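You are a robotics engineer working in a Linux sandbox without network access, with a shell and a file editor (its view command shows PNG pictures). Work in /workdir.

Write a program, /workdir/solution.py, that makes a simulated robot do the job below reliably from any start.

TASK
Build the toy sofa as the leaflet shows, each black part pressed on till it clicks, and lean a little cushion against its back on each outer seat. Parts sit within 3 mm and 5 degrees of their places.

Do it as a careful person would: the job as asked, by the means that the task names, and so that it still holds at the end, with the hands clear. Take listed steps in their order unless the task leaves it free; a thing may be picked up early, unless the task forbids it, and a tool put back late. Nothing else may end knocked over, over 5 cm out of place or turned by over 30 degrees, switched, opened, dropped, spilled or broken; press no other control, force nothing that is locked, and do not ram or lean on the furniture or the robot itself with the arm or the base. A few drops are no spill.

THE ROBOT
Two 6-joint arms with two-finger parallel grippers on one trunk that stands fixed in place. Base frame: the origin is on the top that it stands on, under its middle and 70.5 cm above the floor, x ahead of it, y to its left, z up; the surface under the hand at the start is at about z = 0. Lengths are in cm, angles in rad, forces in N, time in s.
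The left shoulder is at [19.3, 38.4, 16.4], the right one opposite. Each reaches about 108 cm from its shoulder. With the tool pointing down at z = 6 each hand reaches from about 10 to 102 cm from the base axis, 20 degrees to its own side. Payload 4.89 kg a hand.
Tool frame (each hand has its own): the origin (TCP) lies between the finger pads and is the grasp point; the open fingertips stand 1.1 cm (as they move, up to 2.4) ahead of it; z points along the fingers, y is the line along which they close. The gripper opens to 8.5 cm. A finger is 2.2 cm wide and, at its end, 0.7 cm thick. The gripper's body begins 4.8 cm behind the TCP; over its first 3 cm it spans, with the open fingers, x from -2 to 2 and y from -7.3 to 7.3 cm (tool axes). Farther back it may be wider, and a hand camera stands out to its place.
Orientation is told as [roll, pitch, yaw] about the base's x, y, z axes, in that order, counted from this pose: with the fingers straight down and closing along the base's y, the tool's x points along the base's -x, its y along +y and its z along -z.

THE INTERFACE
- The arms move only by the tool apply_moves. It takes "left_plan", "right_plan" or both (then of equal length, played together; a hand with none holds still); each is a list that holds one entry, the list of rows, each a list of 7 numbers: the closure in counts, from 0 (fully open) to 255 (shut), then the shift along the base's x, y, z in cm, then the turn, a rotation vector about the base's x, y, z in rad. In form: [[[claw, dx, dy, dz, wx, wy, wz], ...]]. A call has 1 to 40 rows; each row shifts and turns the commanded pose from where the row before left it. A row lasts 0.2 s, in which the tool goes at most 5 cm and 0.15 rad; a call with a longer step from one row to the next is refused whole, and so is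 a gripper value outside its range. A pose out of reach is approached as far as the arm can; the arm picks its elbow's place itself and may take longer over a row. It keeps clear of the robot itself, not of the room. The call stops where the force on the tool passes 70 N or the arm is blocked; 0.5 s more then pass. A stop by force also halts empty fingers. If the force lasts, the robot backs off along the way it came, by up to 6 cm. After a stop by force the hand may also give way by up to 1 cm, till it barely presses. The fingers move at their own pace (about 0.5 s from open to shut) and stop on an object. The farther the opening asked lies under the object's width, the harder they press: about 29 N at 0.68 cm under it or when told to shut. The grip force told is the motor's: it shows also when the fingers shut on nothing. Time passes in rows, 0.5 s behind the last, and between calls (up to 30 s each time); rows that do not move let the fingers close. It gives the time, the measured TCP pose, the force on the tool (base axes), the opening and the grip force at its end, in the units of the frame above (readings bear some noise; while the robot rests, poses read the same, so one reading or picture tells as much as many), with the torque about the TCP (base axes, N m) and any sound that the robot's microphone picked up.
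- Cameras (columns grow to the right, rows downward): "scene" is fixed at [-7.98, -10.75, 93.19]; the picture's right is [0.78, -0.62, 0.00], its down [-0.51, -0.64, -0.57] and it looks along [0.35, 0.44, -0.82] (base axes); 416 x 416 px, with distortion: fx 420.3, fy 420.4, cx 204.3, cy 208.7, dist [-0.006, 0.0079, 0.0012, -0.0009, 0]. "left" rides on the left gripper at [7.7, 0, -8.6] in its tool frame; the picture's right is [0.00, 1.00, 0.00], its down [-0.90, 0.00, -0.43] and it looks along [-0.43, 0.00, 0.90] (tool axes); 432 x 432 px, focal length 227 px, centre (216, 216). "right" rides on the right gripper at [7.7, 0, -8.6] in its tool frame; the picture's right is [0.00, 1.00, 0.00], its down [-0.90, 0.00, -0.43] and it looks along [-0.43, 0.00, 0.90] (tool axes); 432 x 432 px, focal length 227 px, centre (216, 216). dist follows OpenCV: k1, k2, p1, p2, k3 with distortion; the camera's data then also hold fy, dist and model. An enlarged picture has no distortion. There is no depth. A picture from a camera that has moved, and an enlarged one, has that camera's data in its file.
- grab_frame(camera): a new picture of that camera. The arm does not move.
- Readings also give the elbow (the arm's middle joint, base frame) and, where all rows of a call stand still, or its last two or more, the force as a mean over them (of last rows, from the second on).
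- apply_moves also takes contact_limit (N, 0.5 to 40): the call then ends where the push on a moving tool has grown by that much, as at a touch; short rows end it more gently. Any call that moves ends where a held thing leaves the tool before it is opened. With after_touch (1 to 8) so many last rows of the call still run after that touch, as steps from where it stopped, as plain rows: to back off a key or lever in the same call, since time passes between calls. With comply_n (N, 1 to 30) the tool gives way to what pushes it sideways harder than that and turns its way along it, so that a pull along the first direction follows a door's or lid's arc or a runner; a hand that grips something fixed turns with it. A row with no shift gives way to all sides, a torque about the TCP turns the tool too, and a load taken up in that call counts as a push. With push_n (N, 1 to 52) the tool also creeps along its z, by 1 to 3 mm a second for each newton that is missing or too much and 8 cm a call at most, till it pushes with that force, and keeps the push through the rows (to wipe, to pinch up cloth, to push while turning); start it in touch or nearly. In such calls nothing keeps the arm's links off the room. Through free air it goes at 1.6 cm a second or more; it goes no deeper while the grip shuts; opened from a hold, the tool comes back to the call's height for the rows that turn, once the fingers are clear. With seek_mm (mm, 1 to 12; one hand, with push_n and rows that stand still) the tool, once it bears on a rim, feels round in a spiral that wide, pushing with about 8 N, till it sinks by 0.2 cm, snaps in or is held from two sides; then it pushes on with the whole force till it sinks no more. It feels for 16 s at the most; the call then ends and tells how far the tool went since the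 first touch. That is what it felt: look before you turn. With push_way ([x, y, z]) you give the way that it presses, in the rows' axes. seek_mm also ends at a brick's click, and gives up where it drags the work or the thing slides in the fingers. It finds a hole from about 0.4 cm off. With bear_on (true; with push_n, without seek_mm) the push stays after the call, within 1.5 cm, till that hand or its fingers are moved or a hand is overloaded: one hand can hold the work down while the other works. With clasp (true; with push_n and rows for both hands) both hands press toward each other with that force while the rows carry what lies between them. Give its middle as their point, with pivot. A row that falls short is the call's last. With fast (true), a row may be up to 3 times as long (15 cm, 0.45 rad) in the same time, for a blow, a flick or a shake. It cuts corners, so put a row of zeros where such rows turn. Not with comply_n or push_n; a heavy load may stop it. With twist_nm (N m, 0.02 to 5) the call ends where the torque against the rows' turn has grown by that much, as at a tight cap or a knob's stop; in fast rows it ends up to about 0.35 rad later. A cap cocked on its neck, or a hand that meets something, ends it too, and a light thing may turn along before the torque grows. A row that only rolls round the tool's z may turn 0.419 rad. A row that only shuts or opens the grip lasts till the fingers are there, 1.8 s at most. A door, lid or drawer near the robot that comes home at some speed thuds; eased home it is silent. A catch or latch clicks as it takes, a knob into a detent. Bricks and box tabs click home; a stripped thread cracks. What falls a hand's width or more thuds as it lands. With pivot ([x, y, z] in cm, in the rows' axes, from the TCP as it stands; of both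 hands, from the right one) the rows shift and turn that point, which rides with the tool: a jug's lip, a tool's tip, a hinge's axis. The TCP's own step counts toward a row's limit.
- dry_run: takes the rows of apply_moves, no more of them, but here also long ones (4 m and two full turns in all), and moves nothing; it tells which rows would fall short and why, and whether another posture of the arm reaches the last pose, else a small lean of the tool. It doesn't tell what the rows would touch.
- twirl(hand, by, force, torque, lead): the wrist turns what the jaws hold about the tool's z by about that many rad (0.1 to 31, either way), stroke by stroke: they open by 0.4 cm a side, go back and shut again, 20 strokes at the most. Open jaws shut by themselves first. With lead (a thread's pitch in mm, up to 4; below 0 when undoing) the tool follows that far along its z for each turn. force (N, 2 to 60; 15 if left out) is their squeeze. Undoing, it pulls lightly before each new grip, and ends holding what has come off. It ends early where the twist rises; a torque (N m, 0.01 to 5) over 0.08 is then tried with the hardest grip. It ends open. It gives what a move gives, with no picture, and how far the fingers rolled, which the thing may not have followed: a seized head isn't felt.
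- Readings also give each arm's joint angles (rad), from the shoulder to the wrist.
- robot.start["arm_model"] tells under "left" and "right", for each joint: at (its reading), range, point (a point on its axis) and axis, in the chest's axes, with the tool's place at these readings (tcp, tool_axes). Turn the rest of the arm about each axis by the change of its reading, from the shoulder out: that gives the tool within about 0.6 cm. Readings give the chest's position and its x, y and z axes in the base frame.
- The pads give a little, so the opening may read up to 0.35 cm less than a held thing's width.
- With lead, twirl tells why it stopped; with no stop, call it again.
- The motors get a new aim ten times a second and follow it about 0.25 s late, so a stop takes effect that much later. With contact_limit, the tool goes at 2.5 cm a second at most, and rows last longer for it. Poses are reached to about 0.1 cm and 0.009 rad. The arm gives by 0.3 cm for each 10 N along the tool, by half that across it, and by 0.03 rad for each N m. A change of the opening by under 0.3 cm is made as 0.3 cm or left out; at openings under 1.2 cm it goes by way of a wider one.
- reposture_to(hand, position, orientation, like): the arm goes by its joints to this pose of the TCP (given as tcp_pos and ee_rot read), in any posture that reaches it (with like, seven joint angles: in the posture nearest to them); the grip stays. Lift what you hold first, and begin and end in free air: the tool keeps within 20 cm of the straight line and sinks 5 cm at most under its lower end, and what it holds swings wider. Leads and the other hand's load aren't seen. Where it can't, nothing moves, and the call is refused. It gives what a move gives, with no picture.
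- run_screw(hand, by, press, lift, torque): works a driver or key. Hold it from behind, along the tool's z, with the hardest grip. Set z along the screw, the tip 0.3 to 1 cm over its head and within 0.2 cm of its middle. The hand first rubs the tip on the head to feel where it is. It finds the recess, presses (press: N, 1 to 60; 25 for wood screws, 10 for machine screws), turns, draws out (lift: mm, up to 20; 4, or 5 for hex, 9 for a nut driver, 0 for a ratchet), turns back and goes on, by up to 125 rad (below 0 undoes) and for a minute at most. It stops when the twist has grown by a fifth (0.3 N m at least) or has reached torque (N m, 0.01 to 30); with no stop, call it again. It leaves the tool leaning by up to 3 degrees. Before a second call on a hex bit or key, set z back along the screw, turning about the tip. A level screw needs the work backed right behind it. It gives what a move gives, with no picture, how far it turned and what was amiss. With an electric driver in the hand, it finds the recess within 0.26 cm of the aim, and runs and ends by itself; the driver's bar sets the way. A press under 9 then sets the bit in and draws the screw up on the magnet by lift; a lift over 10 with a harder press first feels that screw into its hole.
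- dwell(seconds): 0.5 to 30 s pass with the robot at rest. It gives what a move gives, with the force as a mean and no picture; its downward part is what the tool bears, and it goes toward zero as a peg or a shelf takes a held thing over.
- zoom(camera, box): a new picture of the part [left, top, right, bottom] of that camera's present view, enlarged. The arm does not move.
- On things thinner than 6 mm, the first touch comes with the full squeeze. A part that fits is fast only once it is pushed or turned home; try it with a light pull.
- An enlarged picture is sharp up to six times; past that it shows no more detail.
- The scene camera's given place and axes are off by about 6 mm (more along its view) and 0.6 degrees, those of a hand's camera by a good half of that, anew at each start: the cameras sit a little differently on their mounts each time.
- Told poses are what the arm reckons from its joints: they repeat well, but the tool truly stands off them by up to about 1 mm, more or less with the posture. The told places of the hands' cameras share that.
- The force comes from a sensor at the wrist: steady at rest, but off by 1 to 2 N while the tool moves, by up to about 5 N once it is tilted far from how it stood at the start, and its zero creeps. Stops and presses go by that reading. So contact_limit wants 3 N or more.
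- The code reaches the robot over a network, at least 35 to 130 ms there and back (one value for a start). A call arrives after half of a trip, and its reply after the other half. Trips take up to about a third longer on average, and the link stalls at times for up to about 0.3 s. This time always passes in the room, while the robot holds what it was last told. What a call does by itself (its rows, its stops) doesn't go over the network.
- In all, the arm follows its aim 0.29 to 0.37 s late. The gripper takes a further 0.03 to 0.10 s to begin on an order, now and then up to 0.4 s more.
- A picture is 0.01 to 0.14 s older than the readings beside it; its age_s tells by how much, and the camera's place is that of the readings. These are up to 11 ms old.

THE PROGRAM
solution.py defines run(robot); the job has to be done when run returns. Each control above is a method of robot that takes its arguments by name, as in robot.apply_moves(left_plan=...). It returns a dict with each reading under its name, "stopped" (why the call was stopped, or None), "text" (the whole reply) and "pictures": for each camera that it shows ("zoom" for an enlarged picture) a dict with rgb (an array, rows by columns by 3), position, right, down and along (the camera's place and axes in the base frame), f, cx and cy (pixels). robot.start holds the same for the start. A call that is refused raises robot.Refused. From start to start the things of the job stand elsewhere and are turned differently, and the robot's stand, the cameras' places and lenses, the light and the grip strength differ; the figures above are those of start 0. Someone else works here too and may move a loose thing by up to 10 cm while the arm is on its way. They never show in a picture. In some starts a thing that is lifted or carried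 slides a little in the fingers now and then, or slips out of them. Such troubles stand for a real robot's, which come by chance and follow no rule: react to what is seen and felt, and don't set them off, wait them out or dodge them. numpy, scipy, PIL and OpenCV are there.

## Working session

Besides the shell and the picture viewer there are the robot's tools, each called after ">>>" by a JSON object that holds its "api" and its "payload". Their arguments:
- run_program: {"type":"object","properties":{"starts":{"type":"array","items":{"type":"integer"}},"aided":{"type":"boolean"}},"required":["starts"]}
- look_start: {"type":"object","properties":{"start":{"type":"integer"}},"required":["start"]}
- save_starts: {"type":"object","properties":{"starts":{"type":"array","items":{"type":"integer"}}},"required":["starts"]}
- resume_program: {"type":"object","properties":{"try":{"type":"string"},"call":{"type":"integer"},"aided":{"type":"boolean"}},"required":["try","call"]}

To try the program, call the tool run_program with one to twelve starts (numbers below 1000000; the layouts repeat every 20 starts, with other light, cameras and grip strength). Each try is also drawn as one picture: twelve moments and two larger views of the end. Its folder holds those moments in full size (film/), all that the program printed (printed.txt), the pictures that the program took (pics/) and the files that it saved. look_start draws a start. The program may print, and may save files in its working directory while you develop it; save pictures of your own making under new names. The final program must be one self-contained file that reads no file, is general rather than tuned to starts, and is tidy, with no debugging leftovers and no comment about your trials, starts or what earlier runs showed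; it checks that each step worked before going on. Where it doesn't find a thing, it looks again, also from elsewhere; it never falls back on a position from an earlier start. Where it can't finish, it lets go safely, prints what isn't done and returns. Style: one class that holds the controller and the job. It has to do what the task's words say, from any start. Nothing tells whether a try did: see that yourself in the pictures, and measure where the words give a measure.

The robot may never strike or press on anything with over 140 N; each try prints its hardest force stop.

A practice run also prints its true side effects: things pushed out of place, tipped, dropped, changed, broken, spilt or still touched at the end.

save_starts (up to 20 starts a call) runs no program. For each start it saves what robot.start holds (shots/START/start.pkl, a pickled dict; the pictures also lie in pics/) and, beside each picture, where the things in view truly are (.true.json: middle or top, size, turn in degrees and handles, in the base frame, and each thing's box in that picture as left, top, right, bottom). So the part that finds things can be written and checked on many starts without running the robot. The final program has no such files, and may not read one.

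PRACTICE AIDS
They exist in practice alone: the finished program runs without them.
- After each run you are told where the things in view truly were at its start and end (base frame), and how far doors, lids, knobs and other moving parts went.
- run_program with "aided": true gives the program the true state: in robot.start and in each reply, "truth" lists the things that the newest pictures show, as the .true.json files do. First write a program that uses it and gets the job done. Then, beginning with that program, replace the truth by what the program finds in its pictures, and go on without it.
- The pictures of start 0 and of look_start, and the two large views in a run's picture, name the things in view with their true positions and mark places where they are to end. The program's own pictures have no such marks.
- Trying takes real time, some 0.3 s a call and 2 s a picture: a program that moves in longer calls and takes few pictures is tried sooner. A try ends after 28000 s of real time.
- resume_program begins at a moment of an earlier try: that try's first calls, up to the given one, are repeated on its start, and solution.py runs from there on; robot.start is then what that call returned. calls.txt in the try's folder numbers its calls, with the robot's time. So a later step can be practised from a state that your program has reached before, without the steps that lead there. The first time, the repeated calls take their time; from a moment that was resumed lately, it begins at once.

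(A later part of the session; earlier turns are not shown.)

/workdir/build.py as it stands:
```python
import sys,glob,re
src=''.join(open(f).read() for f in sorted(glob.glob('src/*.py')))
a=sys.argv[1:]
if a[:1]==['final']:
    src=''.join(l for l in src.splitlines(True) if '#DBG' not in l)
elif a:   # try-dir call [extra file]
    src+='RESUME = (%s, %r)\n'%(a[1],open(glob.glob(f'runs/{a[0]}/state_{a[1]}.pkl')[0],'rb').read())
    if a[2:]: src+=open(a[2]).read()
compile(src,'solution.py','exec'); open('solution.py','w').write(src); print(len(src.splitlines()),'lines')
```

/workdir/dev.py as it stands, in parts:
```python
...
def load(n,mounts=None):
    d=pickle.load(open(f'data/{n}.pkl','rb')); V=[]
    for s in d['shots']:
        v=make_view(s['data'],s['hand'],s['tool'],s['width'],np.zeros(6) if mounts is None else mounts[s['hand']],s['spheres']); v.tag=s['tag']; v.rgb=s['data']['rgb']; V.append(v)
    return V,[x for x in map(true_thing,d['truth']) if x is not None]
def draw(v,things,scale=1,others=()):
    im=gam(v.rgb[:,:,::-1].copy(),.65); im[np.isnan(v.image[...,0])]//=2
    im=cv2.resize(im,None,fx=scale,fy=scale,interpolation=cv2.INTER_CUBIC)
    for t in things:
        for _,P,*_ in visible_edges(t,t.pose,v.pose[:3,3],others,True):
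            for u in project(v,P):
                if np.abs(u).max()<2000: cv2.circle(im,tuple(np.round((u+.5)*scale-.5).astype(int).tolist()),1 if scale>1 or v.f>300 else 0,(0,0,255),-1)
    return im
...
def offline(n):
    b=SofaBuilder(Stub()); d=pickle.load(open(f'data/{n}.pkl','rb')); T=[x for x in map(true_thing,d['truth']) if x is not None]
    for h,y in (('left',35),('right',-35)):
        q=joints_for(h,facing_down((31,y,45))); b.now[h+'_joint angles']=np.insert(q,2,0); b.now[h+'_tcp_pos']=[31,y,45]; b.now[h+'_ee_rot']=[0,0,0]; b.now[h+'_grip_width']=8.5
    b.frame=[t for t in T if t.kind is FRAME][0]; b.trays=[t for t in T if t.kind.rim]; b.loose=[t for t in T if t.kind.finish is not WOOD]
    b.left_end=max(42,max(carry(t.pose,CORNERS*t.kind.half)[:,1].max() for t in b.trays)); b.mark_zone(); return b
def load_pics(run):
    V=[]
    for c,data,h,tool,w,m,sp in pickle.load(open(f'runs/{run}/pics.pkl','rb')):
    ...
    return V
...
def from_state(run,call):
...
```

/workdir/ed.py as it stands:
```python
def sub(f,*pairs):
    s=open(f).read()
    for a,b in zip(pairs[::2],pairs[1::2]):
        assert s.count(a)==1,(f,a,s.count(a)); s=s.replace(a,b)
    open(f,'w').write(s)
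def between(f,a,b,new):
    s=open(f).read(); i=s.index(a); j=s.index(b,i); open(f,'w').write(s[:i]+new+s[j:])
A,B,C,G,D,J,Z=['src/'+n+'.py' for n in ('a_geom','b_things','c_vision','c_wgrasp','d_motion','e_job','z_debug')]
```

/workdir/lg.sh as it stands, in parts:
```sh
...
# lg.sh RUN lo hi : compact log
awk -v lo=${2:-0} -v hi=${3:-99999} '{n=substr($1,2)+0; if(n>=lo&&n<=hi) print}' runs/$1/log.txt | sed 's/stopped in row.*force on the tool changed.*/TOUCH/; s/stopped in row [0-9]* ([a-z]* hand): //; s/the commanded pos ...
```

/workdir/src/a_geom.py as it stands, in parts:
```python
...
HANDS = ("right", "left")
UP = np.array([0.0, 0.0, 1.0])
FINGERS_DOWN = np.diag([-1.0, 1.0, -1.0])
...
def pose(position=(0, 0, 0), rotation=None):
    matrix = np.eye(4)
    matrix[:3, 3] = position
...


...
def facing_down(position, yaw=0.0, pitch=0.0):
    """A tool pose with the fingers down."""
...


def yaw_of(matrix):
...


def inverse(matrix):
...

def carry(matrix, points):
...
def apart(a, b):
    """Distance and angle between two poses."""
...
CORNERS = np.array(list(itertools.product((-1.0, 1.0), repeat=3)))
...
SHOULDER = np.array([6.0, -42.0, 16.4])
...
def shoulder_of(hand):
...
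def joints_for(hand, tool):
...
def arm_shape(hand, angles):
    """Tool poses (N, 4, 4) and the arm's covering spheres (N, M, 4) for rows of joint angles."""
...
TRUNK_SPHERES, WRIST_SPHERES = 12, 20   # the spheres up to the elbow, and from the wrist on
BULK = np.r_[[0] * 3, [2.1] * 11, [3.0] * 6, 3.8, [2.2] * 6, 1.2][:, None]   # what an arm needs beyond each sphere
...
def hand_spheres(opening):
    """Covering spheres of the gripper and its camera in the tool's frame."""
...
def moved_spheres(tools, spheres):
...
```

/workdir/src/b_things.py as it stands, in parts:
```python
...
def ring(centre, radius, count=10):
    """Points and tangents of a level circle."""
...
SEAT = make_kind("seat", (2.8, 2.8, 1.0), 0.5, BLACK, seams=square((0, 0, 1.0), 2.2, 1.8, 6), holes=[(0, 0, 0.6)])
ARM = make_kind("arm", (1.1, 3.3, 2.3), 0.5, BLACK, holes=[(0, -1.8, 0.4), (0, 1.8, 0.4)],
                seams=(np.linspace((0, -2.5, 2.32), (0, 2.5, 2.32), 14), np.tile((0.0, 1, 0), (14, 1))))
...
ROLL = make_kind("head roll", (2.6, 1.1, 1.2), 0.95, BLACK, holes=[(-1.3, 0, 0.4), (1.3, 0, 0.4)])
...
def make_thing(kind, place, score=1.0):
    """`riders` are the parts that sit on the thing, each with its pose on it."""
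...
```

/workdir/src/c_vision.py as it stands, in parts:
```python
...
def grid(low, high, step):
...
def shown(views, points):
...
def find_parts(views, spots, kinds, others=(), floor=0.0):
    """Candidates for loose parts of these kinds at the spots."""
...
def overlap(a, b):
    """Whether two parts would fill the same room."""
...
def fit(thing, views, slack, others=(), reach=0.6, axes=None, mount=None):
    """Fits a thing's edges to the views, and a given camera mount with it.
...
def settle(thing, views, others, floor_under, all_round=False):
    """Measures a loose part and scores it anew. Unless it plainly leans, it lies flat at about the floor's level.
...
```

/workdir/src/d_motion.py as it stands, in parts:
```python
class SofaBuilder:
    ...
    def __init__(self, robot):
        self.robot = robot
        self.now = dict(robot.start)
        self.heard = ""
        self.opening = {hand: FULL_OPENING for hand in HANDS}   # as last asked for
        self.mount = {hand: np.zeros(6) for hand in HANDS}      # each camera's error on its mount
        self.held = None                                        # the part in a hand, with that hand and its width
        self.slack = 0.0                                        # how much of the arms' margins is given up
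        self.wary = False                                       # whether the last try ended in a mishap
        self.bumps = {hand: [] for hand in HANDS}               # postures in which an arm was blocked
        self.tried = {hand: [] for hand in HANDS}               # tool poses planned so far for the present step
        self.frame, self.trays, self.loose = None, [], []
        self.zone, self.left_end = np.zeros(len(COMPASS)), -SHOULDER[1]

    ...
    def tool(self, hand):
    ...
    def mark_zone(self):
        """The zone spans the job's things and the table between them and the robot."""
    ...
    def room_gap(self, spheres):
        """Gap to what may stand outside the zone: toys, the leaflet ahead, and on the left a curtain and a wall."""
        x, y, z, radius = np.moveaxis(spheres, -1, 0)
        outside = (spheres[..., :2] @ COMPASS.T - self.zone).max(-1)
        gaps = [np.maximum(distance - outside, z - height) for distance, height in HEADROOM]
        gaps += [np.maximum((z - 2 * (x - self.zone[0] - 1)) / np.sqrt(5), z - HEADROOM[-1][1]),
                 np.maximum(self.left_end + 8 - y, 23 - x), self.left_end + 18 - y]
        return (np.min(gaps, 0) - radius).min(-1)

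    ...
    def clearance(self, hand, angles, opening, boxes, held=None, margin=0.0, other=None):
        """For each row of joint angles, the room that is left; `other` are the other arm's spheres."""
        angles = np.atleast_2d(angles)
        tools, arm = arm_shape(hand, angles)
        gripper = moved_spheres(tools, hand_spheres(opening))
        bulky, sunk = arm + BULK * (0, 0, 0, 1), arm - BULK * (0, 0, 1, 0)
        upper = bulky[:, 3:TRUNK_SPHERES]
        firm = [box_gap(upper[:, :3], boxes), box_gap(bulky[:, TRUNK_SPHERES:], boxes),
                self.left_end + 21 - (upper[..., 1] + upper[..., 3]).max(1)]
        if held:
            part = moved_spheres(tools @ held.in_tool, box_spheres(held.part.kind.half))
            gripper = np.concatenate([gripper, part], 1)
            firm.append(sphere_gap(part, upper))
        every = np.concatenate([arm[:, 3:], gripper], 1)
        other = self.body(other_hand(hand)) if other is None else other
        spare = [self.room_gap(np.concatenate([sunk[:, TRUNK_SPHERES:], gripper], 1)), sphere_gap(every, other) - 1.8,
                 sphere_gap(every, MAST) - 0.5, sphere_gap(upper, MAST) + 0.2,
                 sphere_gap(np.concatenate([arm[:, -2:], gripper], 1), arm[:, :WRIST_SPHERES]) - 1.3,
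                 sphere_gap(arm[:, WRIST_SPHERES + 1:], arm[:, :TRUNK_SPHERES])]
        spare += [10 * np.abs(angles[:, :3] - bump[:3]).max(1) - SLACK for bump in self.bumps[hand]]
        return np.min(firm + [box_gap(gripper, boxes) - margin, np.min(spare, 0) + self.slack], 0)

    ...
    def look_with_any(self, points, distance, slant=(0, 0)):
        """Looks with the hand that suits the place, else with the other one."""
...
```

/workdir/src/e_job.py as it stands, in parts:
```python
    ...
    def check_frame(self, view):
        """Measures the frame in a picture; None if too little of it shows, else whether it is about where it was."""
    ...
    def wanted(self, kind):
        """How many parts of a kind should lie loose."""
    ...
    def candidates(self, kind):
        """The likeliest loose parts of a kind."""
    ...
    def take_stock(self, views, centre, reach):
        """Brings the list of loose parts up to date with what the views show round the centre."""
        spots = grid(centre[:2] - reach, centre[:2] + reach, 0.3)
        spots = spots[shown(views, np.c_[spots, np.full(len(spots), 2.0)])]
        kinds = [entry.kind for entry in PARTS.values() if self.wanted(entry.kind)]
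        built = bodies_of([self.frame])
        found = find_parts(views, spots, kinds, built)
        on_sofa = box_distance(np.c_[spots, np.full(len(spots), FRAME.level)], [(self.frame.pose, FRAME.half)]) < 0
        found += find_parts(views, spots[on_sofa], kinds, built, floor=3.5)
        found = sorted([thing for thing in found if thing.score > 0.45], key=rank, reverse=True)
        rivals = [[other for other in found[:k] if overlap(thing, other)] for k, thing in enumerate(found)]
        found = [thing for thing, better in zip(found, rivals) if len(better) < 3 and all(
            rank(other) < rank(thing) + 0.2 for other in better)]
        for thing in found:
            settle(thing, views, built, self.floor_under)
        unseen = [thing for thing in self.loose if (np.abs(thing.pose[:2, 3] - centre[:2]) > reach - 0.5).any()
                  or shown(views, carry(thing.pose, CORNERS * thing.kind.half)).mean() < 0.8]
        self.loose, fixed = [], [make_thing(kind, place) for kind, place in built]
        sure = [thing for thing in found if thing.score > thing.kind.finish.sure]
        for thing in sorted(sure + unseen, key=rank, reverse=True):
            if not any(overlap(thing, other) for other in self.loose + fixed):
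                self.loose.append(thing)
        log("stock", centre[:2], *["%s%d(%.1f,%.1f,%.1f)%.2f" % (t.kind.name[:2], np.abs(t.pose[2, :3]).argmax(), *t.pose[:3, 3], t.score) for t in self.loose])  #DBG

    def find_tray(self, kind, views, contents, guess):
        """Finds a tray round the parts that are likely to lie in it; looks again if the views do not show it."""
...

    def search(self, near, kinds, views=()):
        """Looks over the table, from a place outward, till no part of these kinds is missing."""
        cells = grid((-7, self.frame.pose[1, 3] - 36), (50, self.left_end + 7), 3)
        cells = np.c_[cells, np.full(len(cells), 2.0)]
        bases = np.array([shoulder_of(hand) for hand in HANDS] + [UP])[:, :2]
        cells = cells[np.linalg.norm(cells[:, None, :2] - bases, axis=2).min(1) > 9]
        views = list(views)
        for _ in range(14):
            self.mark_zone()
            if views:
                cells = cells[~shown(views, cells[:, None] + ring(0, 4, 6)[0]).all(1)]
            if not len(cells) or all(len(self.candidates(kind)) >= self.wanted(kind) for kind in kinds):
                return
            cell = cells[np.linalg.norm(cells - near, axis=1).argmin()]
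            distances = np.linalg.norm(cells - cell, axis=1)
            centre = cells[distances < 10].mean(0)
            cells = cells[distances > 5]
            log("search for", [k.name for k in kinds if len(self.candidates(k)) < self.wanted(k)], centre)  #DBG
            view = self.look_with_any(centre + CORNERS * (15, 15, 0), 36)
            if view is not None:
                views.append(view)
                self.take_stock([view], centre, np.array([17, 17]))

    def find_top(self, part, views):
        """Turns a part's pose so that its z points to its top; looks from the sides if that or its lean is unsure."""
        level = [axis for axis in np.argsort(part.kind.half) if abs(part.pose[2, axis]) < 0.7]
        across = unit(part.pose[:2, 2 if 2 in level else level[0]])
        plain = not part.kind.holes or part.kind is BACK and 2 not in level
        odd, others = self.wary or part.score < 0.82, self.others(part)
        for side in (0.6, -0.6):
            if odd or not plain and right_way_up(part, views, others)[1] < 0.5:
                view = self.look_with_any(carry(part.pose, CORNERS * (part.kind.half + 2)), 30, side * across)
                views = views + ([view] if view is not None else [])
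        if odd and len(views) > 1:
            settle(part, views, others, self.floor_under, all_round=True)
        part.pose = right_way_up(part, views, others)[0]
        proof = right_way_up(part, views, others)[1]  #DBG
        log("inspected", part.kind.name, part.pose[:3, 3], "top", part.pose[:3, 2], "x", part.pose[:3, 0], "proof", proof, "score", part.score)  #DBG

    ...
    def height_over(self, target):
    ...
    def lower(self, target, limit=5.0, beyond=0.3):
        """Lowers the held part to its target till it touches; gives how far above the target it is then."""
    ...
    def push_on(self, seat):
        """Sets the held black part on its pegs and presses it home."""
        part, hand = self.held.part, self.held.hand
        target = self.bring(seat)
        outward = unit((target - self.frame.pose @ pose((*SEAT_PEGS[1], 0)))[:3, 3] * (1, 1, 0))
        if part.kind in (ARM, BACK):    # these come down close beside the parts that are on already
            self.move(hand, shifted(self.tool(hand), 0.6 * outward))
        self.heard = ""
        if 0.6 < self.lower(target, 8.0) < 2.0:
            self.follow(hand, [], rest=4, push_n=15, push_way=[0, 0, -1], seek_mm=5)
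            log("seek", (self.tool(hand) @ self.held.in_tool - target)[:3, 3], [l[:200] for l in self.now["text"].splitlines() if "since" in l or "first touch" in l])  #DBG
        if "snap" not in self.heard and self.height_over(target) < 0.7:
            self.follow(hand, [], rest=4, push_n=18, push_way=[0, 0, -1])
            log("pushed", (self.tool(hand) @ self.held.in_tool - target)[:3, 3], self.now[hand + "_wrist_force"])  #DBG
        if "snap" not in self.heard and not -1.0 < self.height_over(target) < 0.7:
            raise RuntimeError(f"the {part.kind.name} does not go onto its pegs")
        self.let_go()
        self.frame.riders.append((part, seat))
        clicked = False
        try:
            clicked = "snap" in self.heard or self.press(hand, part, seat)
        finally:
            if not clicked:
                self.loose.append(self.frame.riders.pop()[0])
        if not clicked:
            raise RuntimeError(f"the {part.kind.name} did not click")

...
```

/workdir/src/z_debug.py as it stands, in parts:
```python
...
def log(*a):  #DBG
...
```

View /workdir/v/a.png

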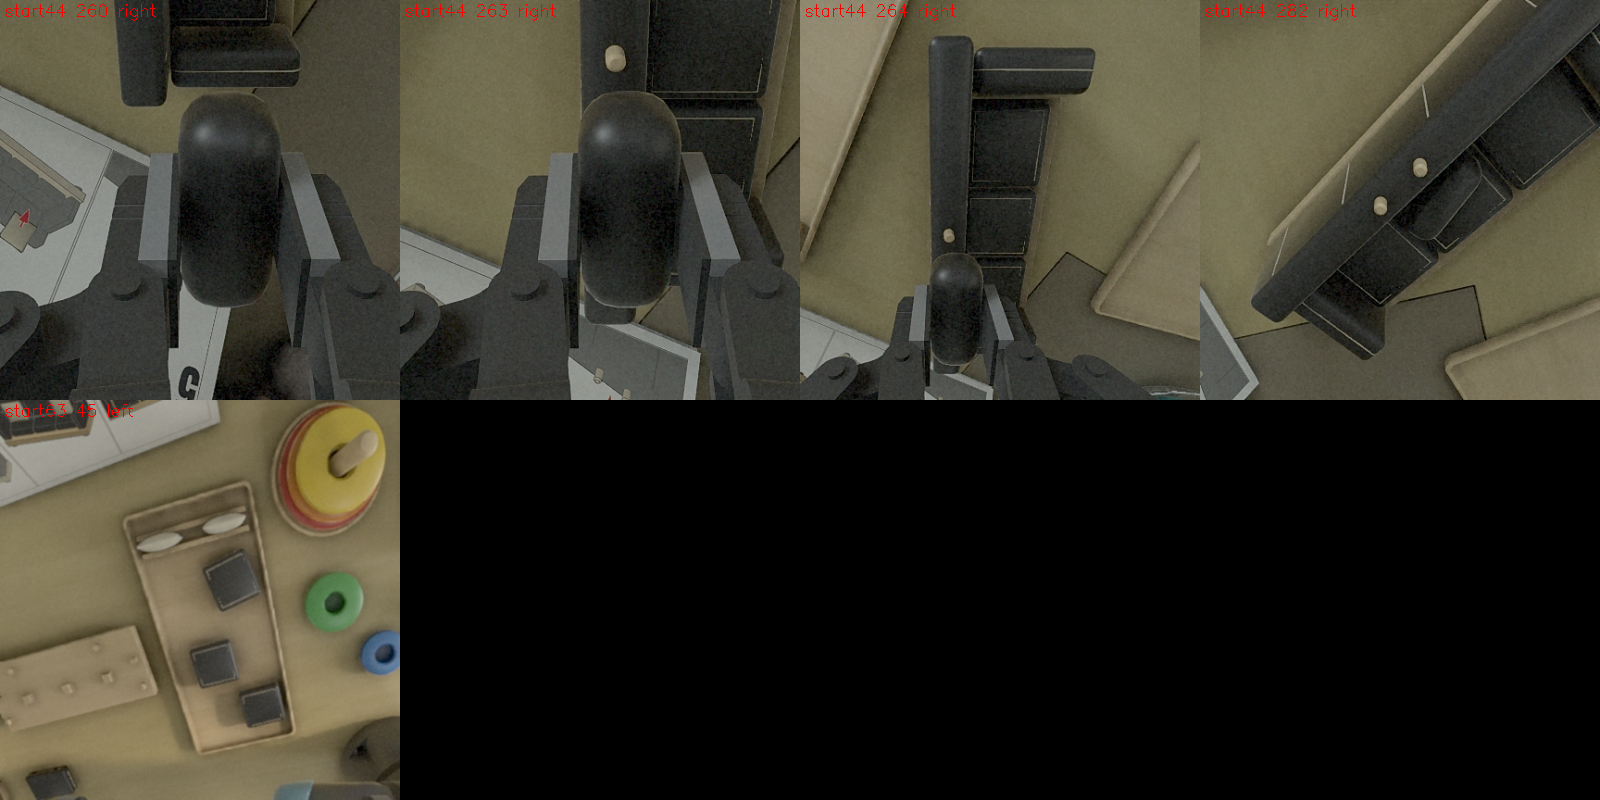

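```bash
cd /workdir && cat > t37.py <<'E'
exec(open('dev.py').read())
V={v.call:v for v in load_pics('030_start44')}
b=from_state('030_start44',240)
print('frame0',b.frame.pose[:3,3],np.degrees(yaw_of(b.frame.pose)))
b.check_frame(V[259]); print('259',b.frame.pose[:3,3],np.degrees(yaw_of(b.frame.pose)))
roll=make_thing(ROLL,V[264].tool@inverse(facing_down((0,0,1.67),0))); 
print('tool263',V[263].tool[:3,3],np.degrees(yaw_of(V[263].tool@pose(rotation=FINGERS_DOWN))))
b.held=Record(part=roll,hand='right')
b.check_frame(V[264]); print('264',b.frame.pose[:3,3],np.degrees(yaw_of(b.frame.pose)), 'roll target',carry(b.frame.pose,(0,3.5,8.6)))
ims=[draw(V[c],[b.frame],2)[:864,:864] for c in (259,263,264)]
for c in (260,263):
    r=make_thing(ROLL,V[c].tool@inverse(facing_down((0,0,1.67),0)))
    f=fit(r,[V[c]],(0.3,0.3,0.5,0.05,0.05,0.05),(),0.6); print(c,f.share,f.count,(inverse(V[c].tool)@f.pose)[:3,3],np.degrees(apart(f.pose,r.pose)[1]))
cv2.imwrite('v/a.png',np.hstack([cv2.resize(i,(600,600),interpolation=cv2.INTER_AREA) for i in ims]))
V={v.call:v for v in load_pics('030_start63')}
print([c for c in V if c<52])
b=offline(3); b.loose=[]; b.trays=[]
views=[V[c] for c in V if 40<=c<=45]
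F=find_parts(views,grid((15,-30),(26,-19),.3),[SEAT,ARM,ROLL])
for t in sorted(F,key=rank,reverse=True)[:5]:
    s0=t.score; p0=t.pose[:3,3].copy(); settle(t,views,[],b.floor_under); print(t.kind.name,np.abs(t.pose[2,:3]).argmax(),p0,round(s0,2),t.pose[:3,3],round(t.score,2))
E
python3 t37.py; grep -h "press touch" -B3 -A3 runs/0[12]*/log.txt runs/030*/log.txt | grep -c "press touch"; grep -l "press touch" runs/0*/log.txt
```

```text
frame0 [36.99 -1.43  1.6 ] -150.90469666264605
259 [36.88 -1.05  1.6 ] -149.77447768845659
tool263 [38.77 -4.1  16.4 ] 30.424058921446715
264 [36.96 -1.05  1.6 ] -149.88357438590666 roll target [38.72 -4.07 10.2 ]
260 0.47999999999999987 9.999999999999998 [0.01 0.05 1.71] 0.36922689612528786
263 0.44000000000000006 9.999999999999998 [0.03 0.06 1.72] 0.6269526197413664
[5, 8, 11, 16, 19, 22, 25, 30, 33, 36, 39, 42, 45, 48, 51]
seat 2 [ 20.7  -25.5    1.25] 0.69 [ 20.58 -25.53   1.49] 0.56
arm 0 [ 20.4  -24.9    1.35] 0.56 [ 20.32 -25.     1.59] 0.52
head roll 2 [ 19.2  -24.6    1.45] 0.55 [ 19.52 -24.8    1.69] 0.54
head roll 2 [ 20.1  -27.3    1.45] 0.4 [ 20.16 -27.3    1.7 ] 0.34
arm 2 [ 20.1  -25.5    2.55] 0.34 [ 20.35 -25.11   2.8 ] 0.32
6
runs/009_start4/log.txt
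runs/014_start0/log.txt
runs/014_start2/log.txt
runs/015_start5/log.txt
runs/020_start7/log.txt
runs/026_start28/log.txt
runs/030_start44/log.txt
```

View /workdir/v/a.png

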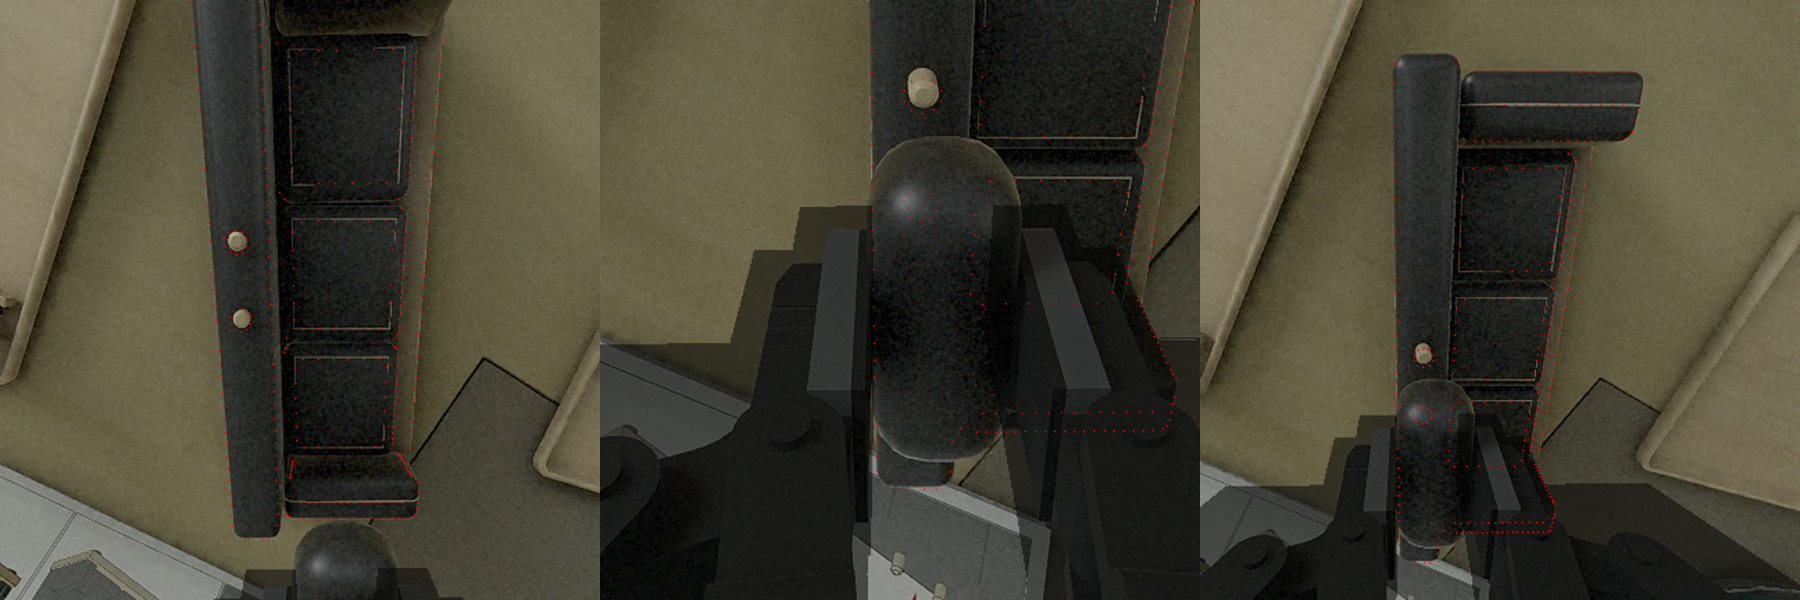

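```bash
cd /workdir && for r in 014_start0 014_start2 015_start5 020_start7 026_start28; do echo "-- $r"; grep -m1 -B4 -A4 "press touch" runs/$r/log.txt | sed 's/stopped in row.*force on the tool changed.*/TOUCH/; s/the [a-z]* tool went since the first touch://; s/  */ /g' | cut -c1-110; done; echo; grep -h -B1 "\] pushed" runs/02[568]*/log.txt runs/030*/log.txt | awk '/snap/{s=1;next} /pushed/{print (s?"snap":"none"), $0; s=0; next} {s=0}' | sed 's/\[[0-9]* [0-9]*s\] pushed//; s/\[/ /g; s/\]/ /g' | awk '{k=$1; n[k]++; if($4>mx[k]||n[k]==1)mx[k]=$4; if(k=="none")print} END{for(k in n)print k,n[k],mx[k]}'; grep -h "\] seek" -B1 runs/02[568]*/log.txt runs/030*/log.txt | awk '/snap/{s=1;next} /seek/{if(!s)print; s=0; next} {s=0}' | sed 's/the [a-z]* tool went since the first touch://; s/  */ /g' | cut -c1-90 | head -30
```

```text
-- 014_start0
[309 532s] lowered [-0.08 -0.02 0.91] [0.1, 0.5, 1.9] TOUCH
[310 541s] > stopped in row 4 (right hand): it sank and bears again, or is held from two sides; the commanded 
[310 541s] seek [-0.11 0.25 0.19] [' [-0.11, 0.24, -0.73]']
[311 542s] pushed [-0.1 0.26 0.15] [1.1, -1.9, 17.4]
[316 553s] press touch 0.12
[317 555s] > None snap
[317 555s] press 15 0.0 [-1.6, -2.7, 14.1] snap
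[318 556s] ===== back
[323 567s] stock [32.93 62.51] ba2(33.0,62.5,3.8)1.00 he2(23.7,57.6,1.7)0.98 cu2(47.4,16.5,2.8)0.91 cu2(47.4,9
-- 014_start2
[362 687s] lowered [0.12 0.01 1.01] [3.1, 3.2, 1.1] TOUCH
[363 693s] > stopped in row 4 (right hand): it sank and bears again, or is held from two sides; the commanded 
[363 693s] seek [0.13 0.03 0.16] [' [0.02, -0.01, -0.87]']
[364 694s] pushed [0.13 0.03 0.11] [-1.8, 1.8, 16.2]
[369 704s] press touch 0.1
[370 706s] > None snap
[370 706s] press 15 0.0 [-2.6, -2.2, 14.4] snap
[371 708s] ===== back
[374 714s] stock [28.33 28.95] ba2(28.3,29.1,3.8)0.98 he2(22.9,28.1,1.7)0.98 cu2(42.4,-18.6,2.8)0.97 cu2(42.4,
-- 015_start5
[232 419s] in hand 33.2 0.39 0.36 [0. 0. 0.] 0.0 2.21
[233 419s] check frame 113.0 0.97 [ 0.01 -0.06 0. ] 0.023 [0.03 0.03 0.01]
[235 425s] lowered [ 0.03 -0.05 -0.23] [0.3, 2.8, 31.3] None
[236 426s] pushed [-0.14 -0.27 -0.88] [0.0, 2.1, 5.5]
[241 436s] press touch 0.2
[242 437s] > None snap
[242 437s] press 15 0.1 [-2.5, -3.1, 16.4] snap
[243 439s] ===== head roll
[246 442s] stock [27.53 37.08] cu2(47.5,-13.5,2.8)0.94 cu2(47.5,-20.9,2.8)0.91 he2(27.6,37.0,1.7)0.91
-- 020_start7
[118 224s] check frame 183.0 0.86 [ 0. -0.03 -0.01] 0.09 [0.02 0.03 0. ]
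[120 228s] lowered [0.05 0.03 1.11] [-0.8, 0.3, 0.9] TOUCH
[121 246s] seek [ 0.06 -0.47 -0.23] [' [0.04, -0.5, -1.33]']
[122 248s] pushed [ 0.05 -0.47 -0.24] [-0.8, -2.7, 17.6]
[127 258s] press touch 0.14
[128 259s] > None snap 
[128 259s] press 15 0.0 [-1.5, -3.7, 14.6] snap
[129 261s] ===== left arm
[134 274s] stock [19.53 80.44] ba2(28.5,72.5,3.8)0.87 ar2(19.7,80.6,2.8)0.95 cu2(41.3,24.7,2.8)0.96 cu2(42.0,1
-- 026_start28
[284 539s] check frame 204.4 0.91 [-0.02 -0.06 -0.01] 0.164
[286 543s] lowered [-0.03 0.03 0.58] [-0.2, -0.9, 1.0] TOUCH
[287 544s] pushed [-0.03 0.03 0.58] [-3.6, -4.1, 17.0]
[292 553s] > TOUCH
[292 553s] press touch 0.14
[293 555s] ===== left cushion
[296 558s] stock [ 42.52 -18.5 ] cu2(42.6,-18.5,2.8)0.95 cu2(42.5,-25.9,2.8)0.94
[296 558s] inspected cushion [ 42.63 -18.47 2.8 ] top [-0. 0. 1.] x [-0.01 -1. 0. ] proof 0.0 score 0.952
[300 571s] plan left cost 4.013 width 4.6 grasp [ 0. -1.22 2.62] [ 0. 0.26 -0.97] tilts 0.262 0.012 to [22.59 

none   -0.03  0.03  0.58   -3.6, -4.1, 17.0 
none   -0.4   0.39  0.54   -3.0, -2.9, 16.1 
none 2 0.58
snap 80 0.41
[124 256s] seek [-0.05 0.57 0.93] [' [-0.04, 0.55, -0.13]']
[340 634s] seek [-0.2 -0.59 -0.12] [' [-0.21, -0.55, -0.18]']
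[194 386s] seek [-0.22 -0.51 0.94] [' [-0.22, -0.52, 0.0]']
[128 253s] seek [0.31 0.37 1.64] [' [0.35, 0.44, -0.03]']
[250 464s] seek [-0.09 0.18 0.52] [' [-0.1, 0.2, -0.2]']
[214 532s] seek [ 0.54 -0.28 1.18] [' [0.51, -0.25, -0.07]']
[343 749s] seek [-0.19 -0.43 1.09] [' [-0.27, -0.5, -0.02]']
[846 1905s] seek [-0.14 -0.46 1.37] [' [-0.21, -0.52, -0.02]']
[267 471s] seek [-0.41 0.38 0.54] [' [-0.41, 0.4, -0.26]']
```

```bash
cd /workdir && cat > solution.py <<'E'
import cv2, numpy as np
def run(robot):
    s = robot.start
    print(s["text"][:1100])
    ims = [robot.grab_frame(camera=c)["pictures"][c]["rgb"] for c in ("scene", "right", "left")]
    cv2.imwrite("mine.png", np.hstack([cv2.resize(i, (432, 432)) for i in ims])[:, :, ::-1])
E
python3 - <<'E'
import pickle
s=pickle.load(open('/workdir/runs/030_start44/state_279.pkl','rb')); print(s['left_end'], s['zone'].round(0))
s=pickle.load(open('/workdir/runs/030_start63/state_114.pkl','rb')); print(s['left_end'])
E
```

```text
42.0 [51. 47. 50. 53. 53. 49. 41. 40. 36. 29. 21. 11.  0.  8. 15. 21. 26. 29.
 30. 42. 51. 57. 59. 57.]
45.294079486572684
```

>>> {"api": "resume_program", "payload": {"try": "030_start44", "call": 459}}

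```text
start 44: the program ran to its end; ended at 892 s after 3 calls; force stops 1, the hardest at 70 N; side effects: none; picture: runs/031_start44/film.png
truly, at the start (base frame, cm): toy sofa frame middle [37.0, -1.6, 1.8], turned -151.0 degrees; toy cushion middle [47.1, -17.4, 2.8], turned -89.0 degrees; toy cushion middle [47.2, -24.8, 2.8], turned -89.0 degrees; toy sofa seat middle [23.1, -22.8, 1.5], turned -85.0 degrees; toy sofa seat middle [31.8, -19.9, 1.5], turned -88.0 degrees; toy sofa seat middle [40.5, -22.6, 1.5], turned -91.0 degrees; toy sofa arm middle [22.3, 29.5, 1.6], turned 178.0 degrees; toy sofa arm middle [26.7, 16.9, 2.8], turned -87.0 degrees; toy sofa back middle [33.2, 27.1, 4.2], turned -77.0 degrees; toy head roll middle [27.9, 24.1, 1.7], turned -5.0 degrees; grey plush raccoon middle [71.9, 27.6, 9.0]; toy sofa leaflet middle [65.2, -7.8, 13.3], turned -90.0 degrees; green and orange spiky ball middle [57.9, 31.9, 5.9], turned 11.0 degrees; red plush dog middle [71.7, 45.6, 10.3]; yellow stacking ring middle [50.0, -37.5, 6.1], turned -90.0 degrees; pink and blue spiky ball middle [53.5, 41.9, 5.9], turned 13.0 degrees
truly, at the end (base frame, cm): toy sofa frame middle [36.9, -1.2, 1.8], turned -150.0 degrees; toy cushion middle [47.1, -17.4, 2.8], turned -89.0 degrees; toy cushion middle [47.2, -24.8, 2.8], turned -89.0 degrees; toy sofa seat middle [36.6, -0.6, 3.4], turned -60.0 degrees; toy sofa seat middle [41.7, 2.3, 3.4], turned -61.0 degrees; toy sofa seat middle [31.6, -3.5, 3.4], turned 30.0 degrees; toy sofa arm middle [45.0, 4.8, 4.7], turned 30.0 degrees; toy sofa arm middle [27.8, -5.2, 4.7], turned -150.0 degrees; toy sofa back middle [38.7, -4.2, 6.1], turned -150.0 degrees; toy head roll middle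 [37.0, -1.5, 5.6], turned 41.0 degrees
truly, parts that move: top grey drawer slides from 0 (shut) to 296 (open) mm: 0 at the start, 0 to 0 on the way, 0 at the end
t: 892.0
left_tcp_pos: [17.98, 21.23, 55.43]
left_ee_rot: [0.0, 0.0, -1.049]
left_wrist_force: [-1.4, -0.2, 1.7]
left_wrist_torque: [0.02, -0.17, 0.03]
left_grip_width: 6.51
left_finger_force: 0.0
left_joint angles: [0.454, -0.485, 0.0, 1.344, 0.859, 1.571, -0.597]
left_elbow: [-12.1, 50.1, 53.99]
right_tcp_pos: [75.11, -38.45, 47.88]
right_ee_rot: [0.213, 0.119, -1.433]
right_wrist_force: [-3.4, -0.1, 0.3]
right_wrist_torque: [0.07, -0.17, 0.02]
right_grip_width: 0.0
right_finger_force: 24.4
right_joint angles: [-0.209, 0.401, 0.0, 0.798, 1.361, 1.389, 1.251]
right_elbow: [22.41, -44.72, 55.49]
right joints allow a turn about the tool's z of: [1.745, -4.189]
chest position: [0.0, 0.01, 16.4]
chest axes: [[1.0, 0.0006, 0.0001], [-0.0006, 1.0, 0.0], [-0.0001, 0.0, 1.0]]
stops so far: 1, the hardest at 70 N
stopped in row 37 (right hand): the force on the tool passed its limit at 70 N (the readings are from after the stop); the commanded pose is now the measured one
```

View /workdir/runs/031_start44/mine.png

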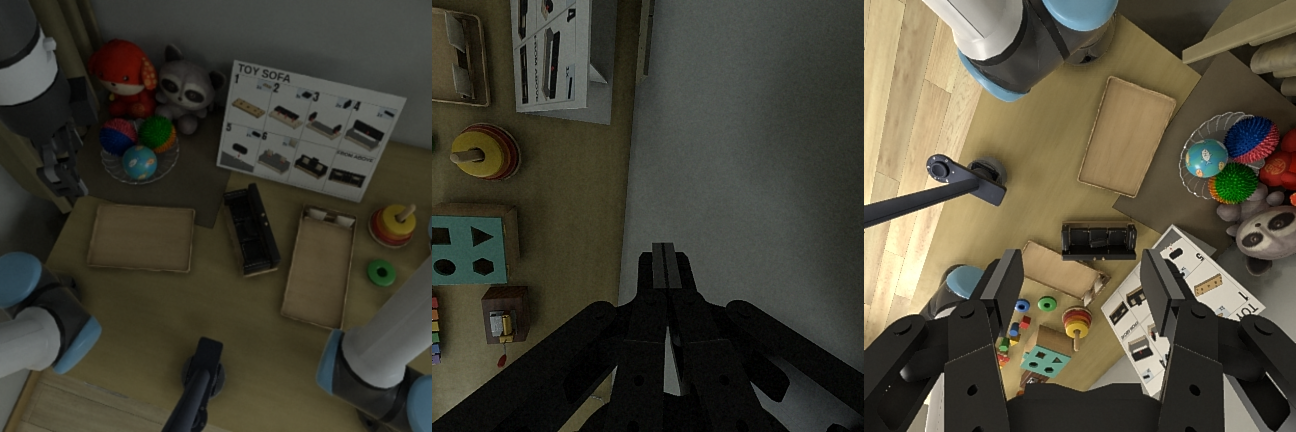

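```bash
cd /workdir && cat > t38.py <<'E'
# extent of the arms at all pictures of the runs
exec(open('dev.py').read())
import os
R=[]
for r in sorted(sum([glob.glob(f'runs/{p}_*') for p in sys.argv[1:]],[])):
    if 'start44' in r or 'start63' in r: continue
    st=sorted(int(f[6:-4]) for f in os.listdir(r) if f.startswith('state_')); s=pickle.load(open(f'{r}/state_{st[0]}.pkl','rb'))
    for c,data,h,tool,w,m,sp in pickle.load(open(r+'/pics.pkl','rb')):
        q=joints_for(h,tool)
        if q is None: continue
        T,arm=arm_shape(h,q); S=np.concatenate([arm,moved_spheres(T,hand_spheres(w))],1)[0]
        up=(arm+BULK*(0,0,0,1))[0,3:TRUNK_SPHERES]
        R.append([(S[:,0]+S[:,3]).max()-s['zone'][0],(S[:,0]+S[:,3]).max(),-(S[:,0]-S[:,3]).min(),-(S[:,1]-S[:,3]).min(),(S[:,2]+S[:,3]).max(),(up[:,1]+up[:,3]).max()-s['left_end'],-(S[20:,0]-S[20:,3]).min(),-(S[20:,1]-S[20:,3]).min(), abs(q[0])])
R=np.array(R); print(len(R),'cols: ahead-zone, ahead, behind, right, top, upper-left_end, wrist behind, wrist right, |pan|')
for p in (50,95,99,99.7,100): print(p,np.percentile(R,p,axis=0))
E
python3 t38.py 025 026 028 030
```

```text
3762 cols: ahead-zone, ahead, behind, right, top, upper-left_end, wrist behind, wrist right, |pan|
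50 [ -8.97  39.87  12.55  49.6   63.83 -47.33 -17.86   7.73   0.83]
95 [ 0.8  51.13 24.04 49.61 68.05  4.11 -2.27 36.69  1.31]
99 [ 6.31 55.42 31.99 52.79 71.66  6.53  2.69 43.81  1.59]
99.7 [ 8.9  58.78 35.84 55.16 71.69 10.95  8.25 49.27  1.9 ]
100 [15.89 62.21 39.02 66.98 71.77 17.85 20.07 52.58  2.67]
```

```bash
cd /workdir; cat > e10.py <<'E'
exec(open('ed.py').read())
sub(D,'''        """Gap to what may stand outside the zone: toys, the leaflet ahead, and on the left a curtain and a wall."""''',
'''        """Gap to what may stand outside the zone: toys, the leaflet ahead, a curtain on the left, and the walls."""''',
'''                 np.maximum(self.left_end + 8 - y, 23 - x), self.left_end + 18 - y]
''','''                 np.maximum(self.left_end + 8 - y, 23 - x), self.left_end + 18 - y,
                 max(self.zone[0], 46) + 18 - x, y - SHOULDER[1] + 33]
''','self.left_end + 21 - (upper','self.left_end + 18 - (upper',
'''        self.frame, self.trays, self.loose = None, [], []
''','''        self.hunches = []                                       # what looked a little like a loose part
        self.frame, self.trays, self.loose = None, [], []
''')
sub(J,'''                self.loose.append(thing)
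        log("stock"''','''                self.loose.append(thing)
        self.hunches = [thing for thing in sorted(found + self.hunches, key=rank, reverse=True)
                        if thing.score > 0.45 and not any(overlap(thing, other) for other in self.loose + fixed)]
        log("stock"''')
between(J,'    def search(','    def find_top','''    def search(self, near, kinds, views=()):
        """Looks at hunches and then over the table, from a place outward, till no part of these kinds is missing."""
        cells = grid((-7, self.frame.pose[1, 3] - 36), (50, self.left_end + 7), 3)
        cells = np.c_[cells, np.full(len(cells), 2.0)]
        bases = np.array([shoulder_of(hand) for hand in HANDS] + [UP])[:, :2]
        cells = cells[np.linalg.norm(cells[:, None, :2] - bases, axis=2).min(1) > 9]
        views = list(views)
        for turn in range(16):
            self.mark_zone()
            if views:
                cells = cells[~shown(views, cells[:, None] + ring(0, 4, 6)[0]).all(1)]
            missing = [kind for kind in kinds if len(self.candidates(kind)) < self.wanted(kind)]
            hunches = [thing for thing in self.hunches if any(thing.kind is kind for kind in missing)]
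            if hunches and turn % 4 == 1:
                centre, reach, distance = hunches[0].pose[:3, 3], 9, 27
            elif missing and len(cells):
                distances = np.linalg.norm(cells - cells[np.linalg.norm(cells - near, axis=1).argmin()], axis=1)
                centre, reach, distance = cells[distances < 10].mean(0), 15, 36
                cells = cells[distances > 5]
            else:
                return
            log("search for", [k.name for k in missing], centre, reach, [round(t.score, 2) for t in hunches])  #DBG
            view = self.look_with_any(centre + CORNERS * (reach, reach, 0), distance)
            if view is not None:
                views.append(view)
                self.take_stock([view], centre, np.full(2, reach + 2))
            self.hunches = [thing for thing in self.hunches if np.linalg.norm(thing.pose[:3, 3] - centre) > 3]

''')
sub(J,'''        if 0.6 < self.lower(target, 8.0) < 2.0:''','''        if 0.5 < self.lower(target, 8.0) < 2.0:''',
'''not -1.0 < self.height_over(target) < 0.7:''','''not -1.0 < self.height_over(target) < 0.3:''')
E
python3 e10.py; cat t8.py; python3 - <<'E'
exec(open('dev.py').read())
import os
out={}
for r in sorted(glob.glob('runs/02[568]_*')+glob.glob('runs/030_*')):
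    n=int(r.split('start')[1])%20
    st=sorted(int(f[6:-4]) for f in os.listdir(r) if f.startswith('state_')); s=pickle.load(open(f'{r}/state_{st[0]}.pkl','rb'))
    out.setdefault(n,[]).append((s['left_end'],s['zone'][0]))
for n in sorted(out):
    T={t['name']:t for t in pickle.load(open(f'data/{n}.pkl','rb'))['truth']}
    ref=T.get('ring stacker') or T.get('yellow stacking ring'); c=np.array(ref['centre'][:2]) if ref else None
    o=np.array(out[n]).max(0)
    print(n,o.round(1),'wall-left_end %.1f wall-zone %.1f'%(c[1]+37.5+65.2-o[0],c[0]+31-o[1]) if ref else '',end=' | ')
E
```

```text
exec(open('t13.py').read().split("if __name__")[0])
for n in map(int,sys.argv[1:]):
    b=offline(n); out=[]; t0=time.time(); S=surroundings(n); near=[]
    S={k:v for k,v in S.items() if 'raccoon' not in k and 'dog' not in k}
    pts=np.vstack(list(S.values())); pts=np.c_[pts,np.zeros(len(pts))]
    for name,kind,seats in STEPS_:
        part=b.candidates(kind)[0]; s=name[0]+kind.name[:2]+':'
        for leg in range(4):
            targets=[b.frame.pose@x for x in seats]; b.slack=0; p=next(b.plans(part,targets),None)
            if p is None: b.slack=1.2; s+='SLACK'; p=next(b.plans(part,targets),None)
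            if p is None: s+='NONE'; seat=seats[0]; break
            s+='%s%.0f/%.0f'%(p.hand[0].upper(),np.degrees(tilt_of(part.pose@p.grasp)),np.degrees(tilt_of(p.target@p.grasp)))
            tools=np.array([backed(p.onward[0],HOVER)]+p.onward); t,arm=arm_shape(p.hand,all_joints(p.hand,tools))
            g=min(sphere_gap(np.vstack([a[3:],h]),pts) for a,h in zip(arm,moved_spheres(t,hand_spheres(p.width+PLAY))))
            s+='[%d]'%len(tools)
            if g<1.5: s+='!%.1f'%g
            k=[i for i,t in enumerate(targets) if t is p.target]
            if k: seat=seats[k[0]]; break
            part.pose=p.target
        b.loose=[t for t in b.loose if t is not part]; b.frame.riders.append((part,seat)); out.append(s); b.mark_zone()
    print(n,'%.0fs'%(time.time()-t0),*out,flush=True)
0 [76.  51.4] wall-left_end 24.2 wall-zone 29.6 | 1 [42.6 46.5] wall-left_end 22.6 wall-zone 29.5 | 2 [44.5 46.3] wall-left_end 20.7 wall-zone 29.7 | 3 [45.3 47.3] wall-left_end 19.9 wall-zone 28.7 | 4 [42. 51.] wall-left_end 23.2 wall-zone 30.0 | 5 [48.  51.3] wall-left_end 22.2 wall-zone 29.7 | 6 [42.7 51.3] wall-left_end 22.5 wall-zone 29.7 | 7 [86.4 46.1] wall-left_end 18.8 wall-zone 29.9 | 8 [43.3 46.4] wall-left_end 21.9 wall-zone 29.6 | 9 [48.3 51.5] wall-left_end 21.9 wall-zone 29.5 | 10 [42.  47.4] wall-left_end 23.2 wall-zone 28.6 | 11 [50.7 52.4] wall-left_end 19.5 wall-zone 28.6 | 12 [65.5 50.9] wall-left_end 24.7 wall-zone 30.1 | 13 [47. 53.] wall-left_end 23.2 wall-zone 28.0 | 14 [90.3 52.6] wall-left_end 19.9 wall-zone 28.4 | 15 [42.  45.4] wall-left_end 23.2 wall-zone 30.6 | 16 [47.2 51.4] wall-left_end 23.0 wall-zone 29.6 | 17 [84.4 46.4] wall-left_end 20.8 wall-zone 29.6 | 18 [45.  52.6] wall-left_end 25.2 wall-zone 28.4 | 19 [42.  45.8] wall-left_end 23.2 wall-zone 30.2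 | 
```

```bash
cd /workdir && (timeout 550 python3 t8.py 0 1 2 3 4 5 6 7 8 9 > v/t8x.txt 2>&1 &); timeout 550 python3 t8.py 10 11 12 13 14 15 16 17 18 19 > v/t8y.txt 2>&1; sleep 20; cat v/t8x.txt v/t8y.txt | sed 's/\[[0-9]*\]//g' | cut -c1-200
```

```text
0 34s lse:R0/0 rse:R0/0 mse:R0/0 lar:L0/0L30/60 rar:R0/0R45/45 bba:L0/0 hhe:L0/0 lcu:R15/1 rcu:R15/1
1 24s lse:L0/0 rse:L0/0 mse:L0/0 lar:R0/0R30/60 rar:R0/0 bba:R0/0 hhe:R0/0 lcu:L15/1 rcu:L15/1
2 30s lse:L0/0 rse:L0/0 mse:L0/0 lar:R0/0R60/30 rar:R0/0R60/30 bba:R0/0 hhe:R0/0 lcu:L15/1 rcu:L15/1
3 29s lse:L0/0 rse:L0/0 mse:L0/0 lar:L0/0L45/45 rar:L0/0R45/45 bba:R0/0 hhe:R0/0 lcu:L15/1 rcu:L15/1
4 25s lse:L0/0 rse:L0/0 mse:L0/0 lar:R0/0R45/45 rar:R0/0 bba:R0/0 hhe:R0/0 lcu:L15/1 rcu:L15/1
5 23s lse:L0/0 rse:L0/0 mse:R0/0 lar:R0/0L45/45 rar:R45/45 bba:R0/0 hhe:R0/0 lcu:L15/1 rcu:L15/1
6 24s lse:L0/0 rse:L0/0 mse:L0/0 lar:R0/0 rar:R30/60L0/0 bba:R0/0 hhe:R0/0 lcu:R15/1 rcu:L15/1
7 25s lse:L0/0 rse:R0/0 mse:L0/0 lar:L0/0 rar:L15/15L45/45 bba:L0/0 hhe:L15/15 lcu:L15/1 rcu:R15/1
8 56s lse:L0/0 rse:L0/0 mse:L0/0 lar:R0/0R60/30 rar:SLACKR30/60L0/0 bba:R0/0 hhe:R0/0 lcu:L15/1 rcu:L15/1
10 23s lse:L0/0 rse:L0/0 mse:L0/0 lar:R0/0R60/30 rar:R15/15 bba:R0/0 hhe:R0/0 lcu:L15/1 rcu:L15/1
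11 33s lse:L0/0 rse:L0/0 mse:L0/0 lar:R0/0R45/45 rar:R0/0R60/30 bba:R0/0 hhe:R0/0 lcu:R15/1 rcu:L15/1
12 22s lse:R0/0 rse:R0/0 mse:R0/0 lar:L15/15R60/30 rar:L45/45 bba:L0/0 hhe:L0/0 lcu:R15/1 rcu:R15/1
13 29s lse:L0/0 rse:L0/0 mse:R0/0 lar:R15/15R60/30 rar:R0/0R60/30 bba:R0/0 hhe:R0/0 lcu:R15/1 rcu:R15/1
14 26s lse:L0/0 rse:R0/0 mse:L0/0 lar:L15/15 rar:L15/15L45/45 bba:L0/0 hhe:L0/0 lcu:L15/1 rcu:R30/16
15 26s lse:L0/0 rse:L0/0 mse:L0/0 lar:R0/0 rar:L15/15R60/30 bba:R0/0 hhe:R0/0 lcu:L15/1 rcu:L15/1
16 26s lse:L0/0 rse:L0/0 mse:L0/0 lar:R30/60 rar:R15/15R45/45 bba:R0/0 hhe:R0/0 lcu:L15/1 rcu:L15/1
17 33s lse:R0/0 rse:R0/0 mse:R0/0 lar:L15/15 rar:L0/0R45/45 bba:L0/0 hhe:L0/0 lcu:R15/1 rcu:R15/7
18 20s lse:L0/0 rse:L0/0 mse:L0/0 lar:R0/0R60/30 rar:R45/45 bba:R0/0 hhe:R0/0 lcu:L15/1 rcu:L15/1
19 29s lse:L0/0 rse:L0/0 mse:L0/0 lar:R0/0R60/30 rar:L0/0R60/30 bba:R0/0 hhe:R0/0 lcu:L15/1 rcu:L15/1
```

```bash
cd /workdir && tail -1 v/t8x.txt | sed 's/\[[0-9]*\]//g' | cut -c1-200; python3 build.py
```

```text
9 19s lse:L0/0 rse:L0/0 mse:R0/0 lar:R15/15R60/30 rar:R0/0L45/45 bba:R0/0 hhe:R0/0 lcu:R15/1 rcu:L15/1
1841 lines
```

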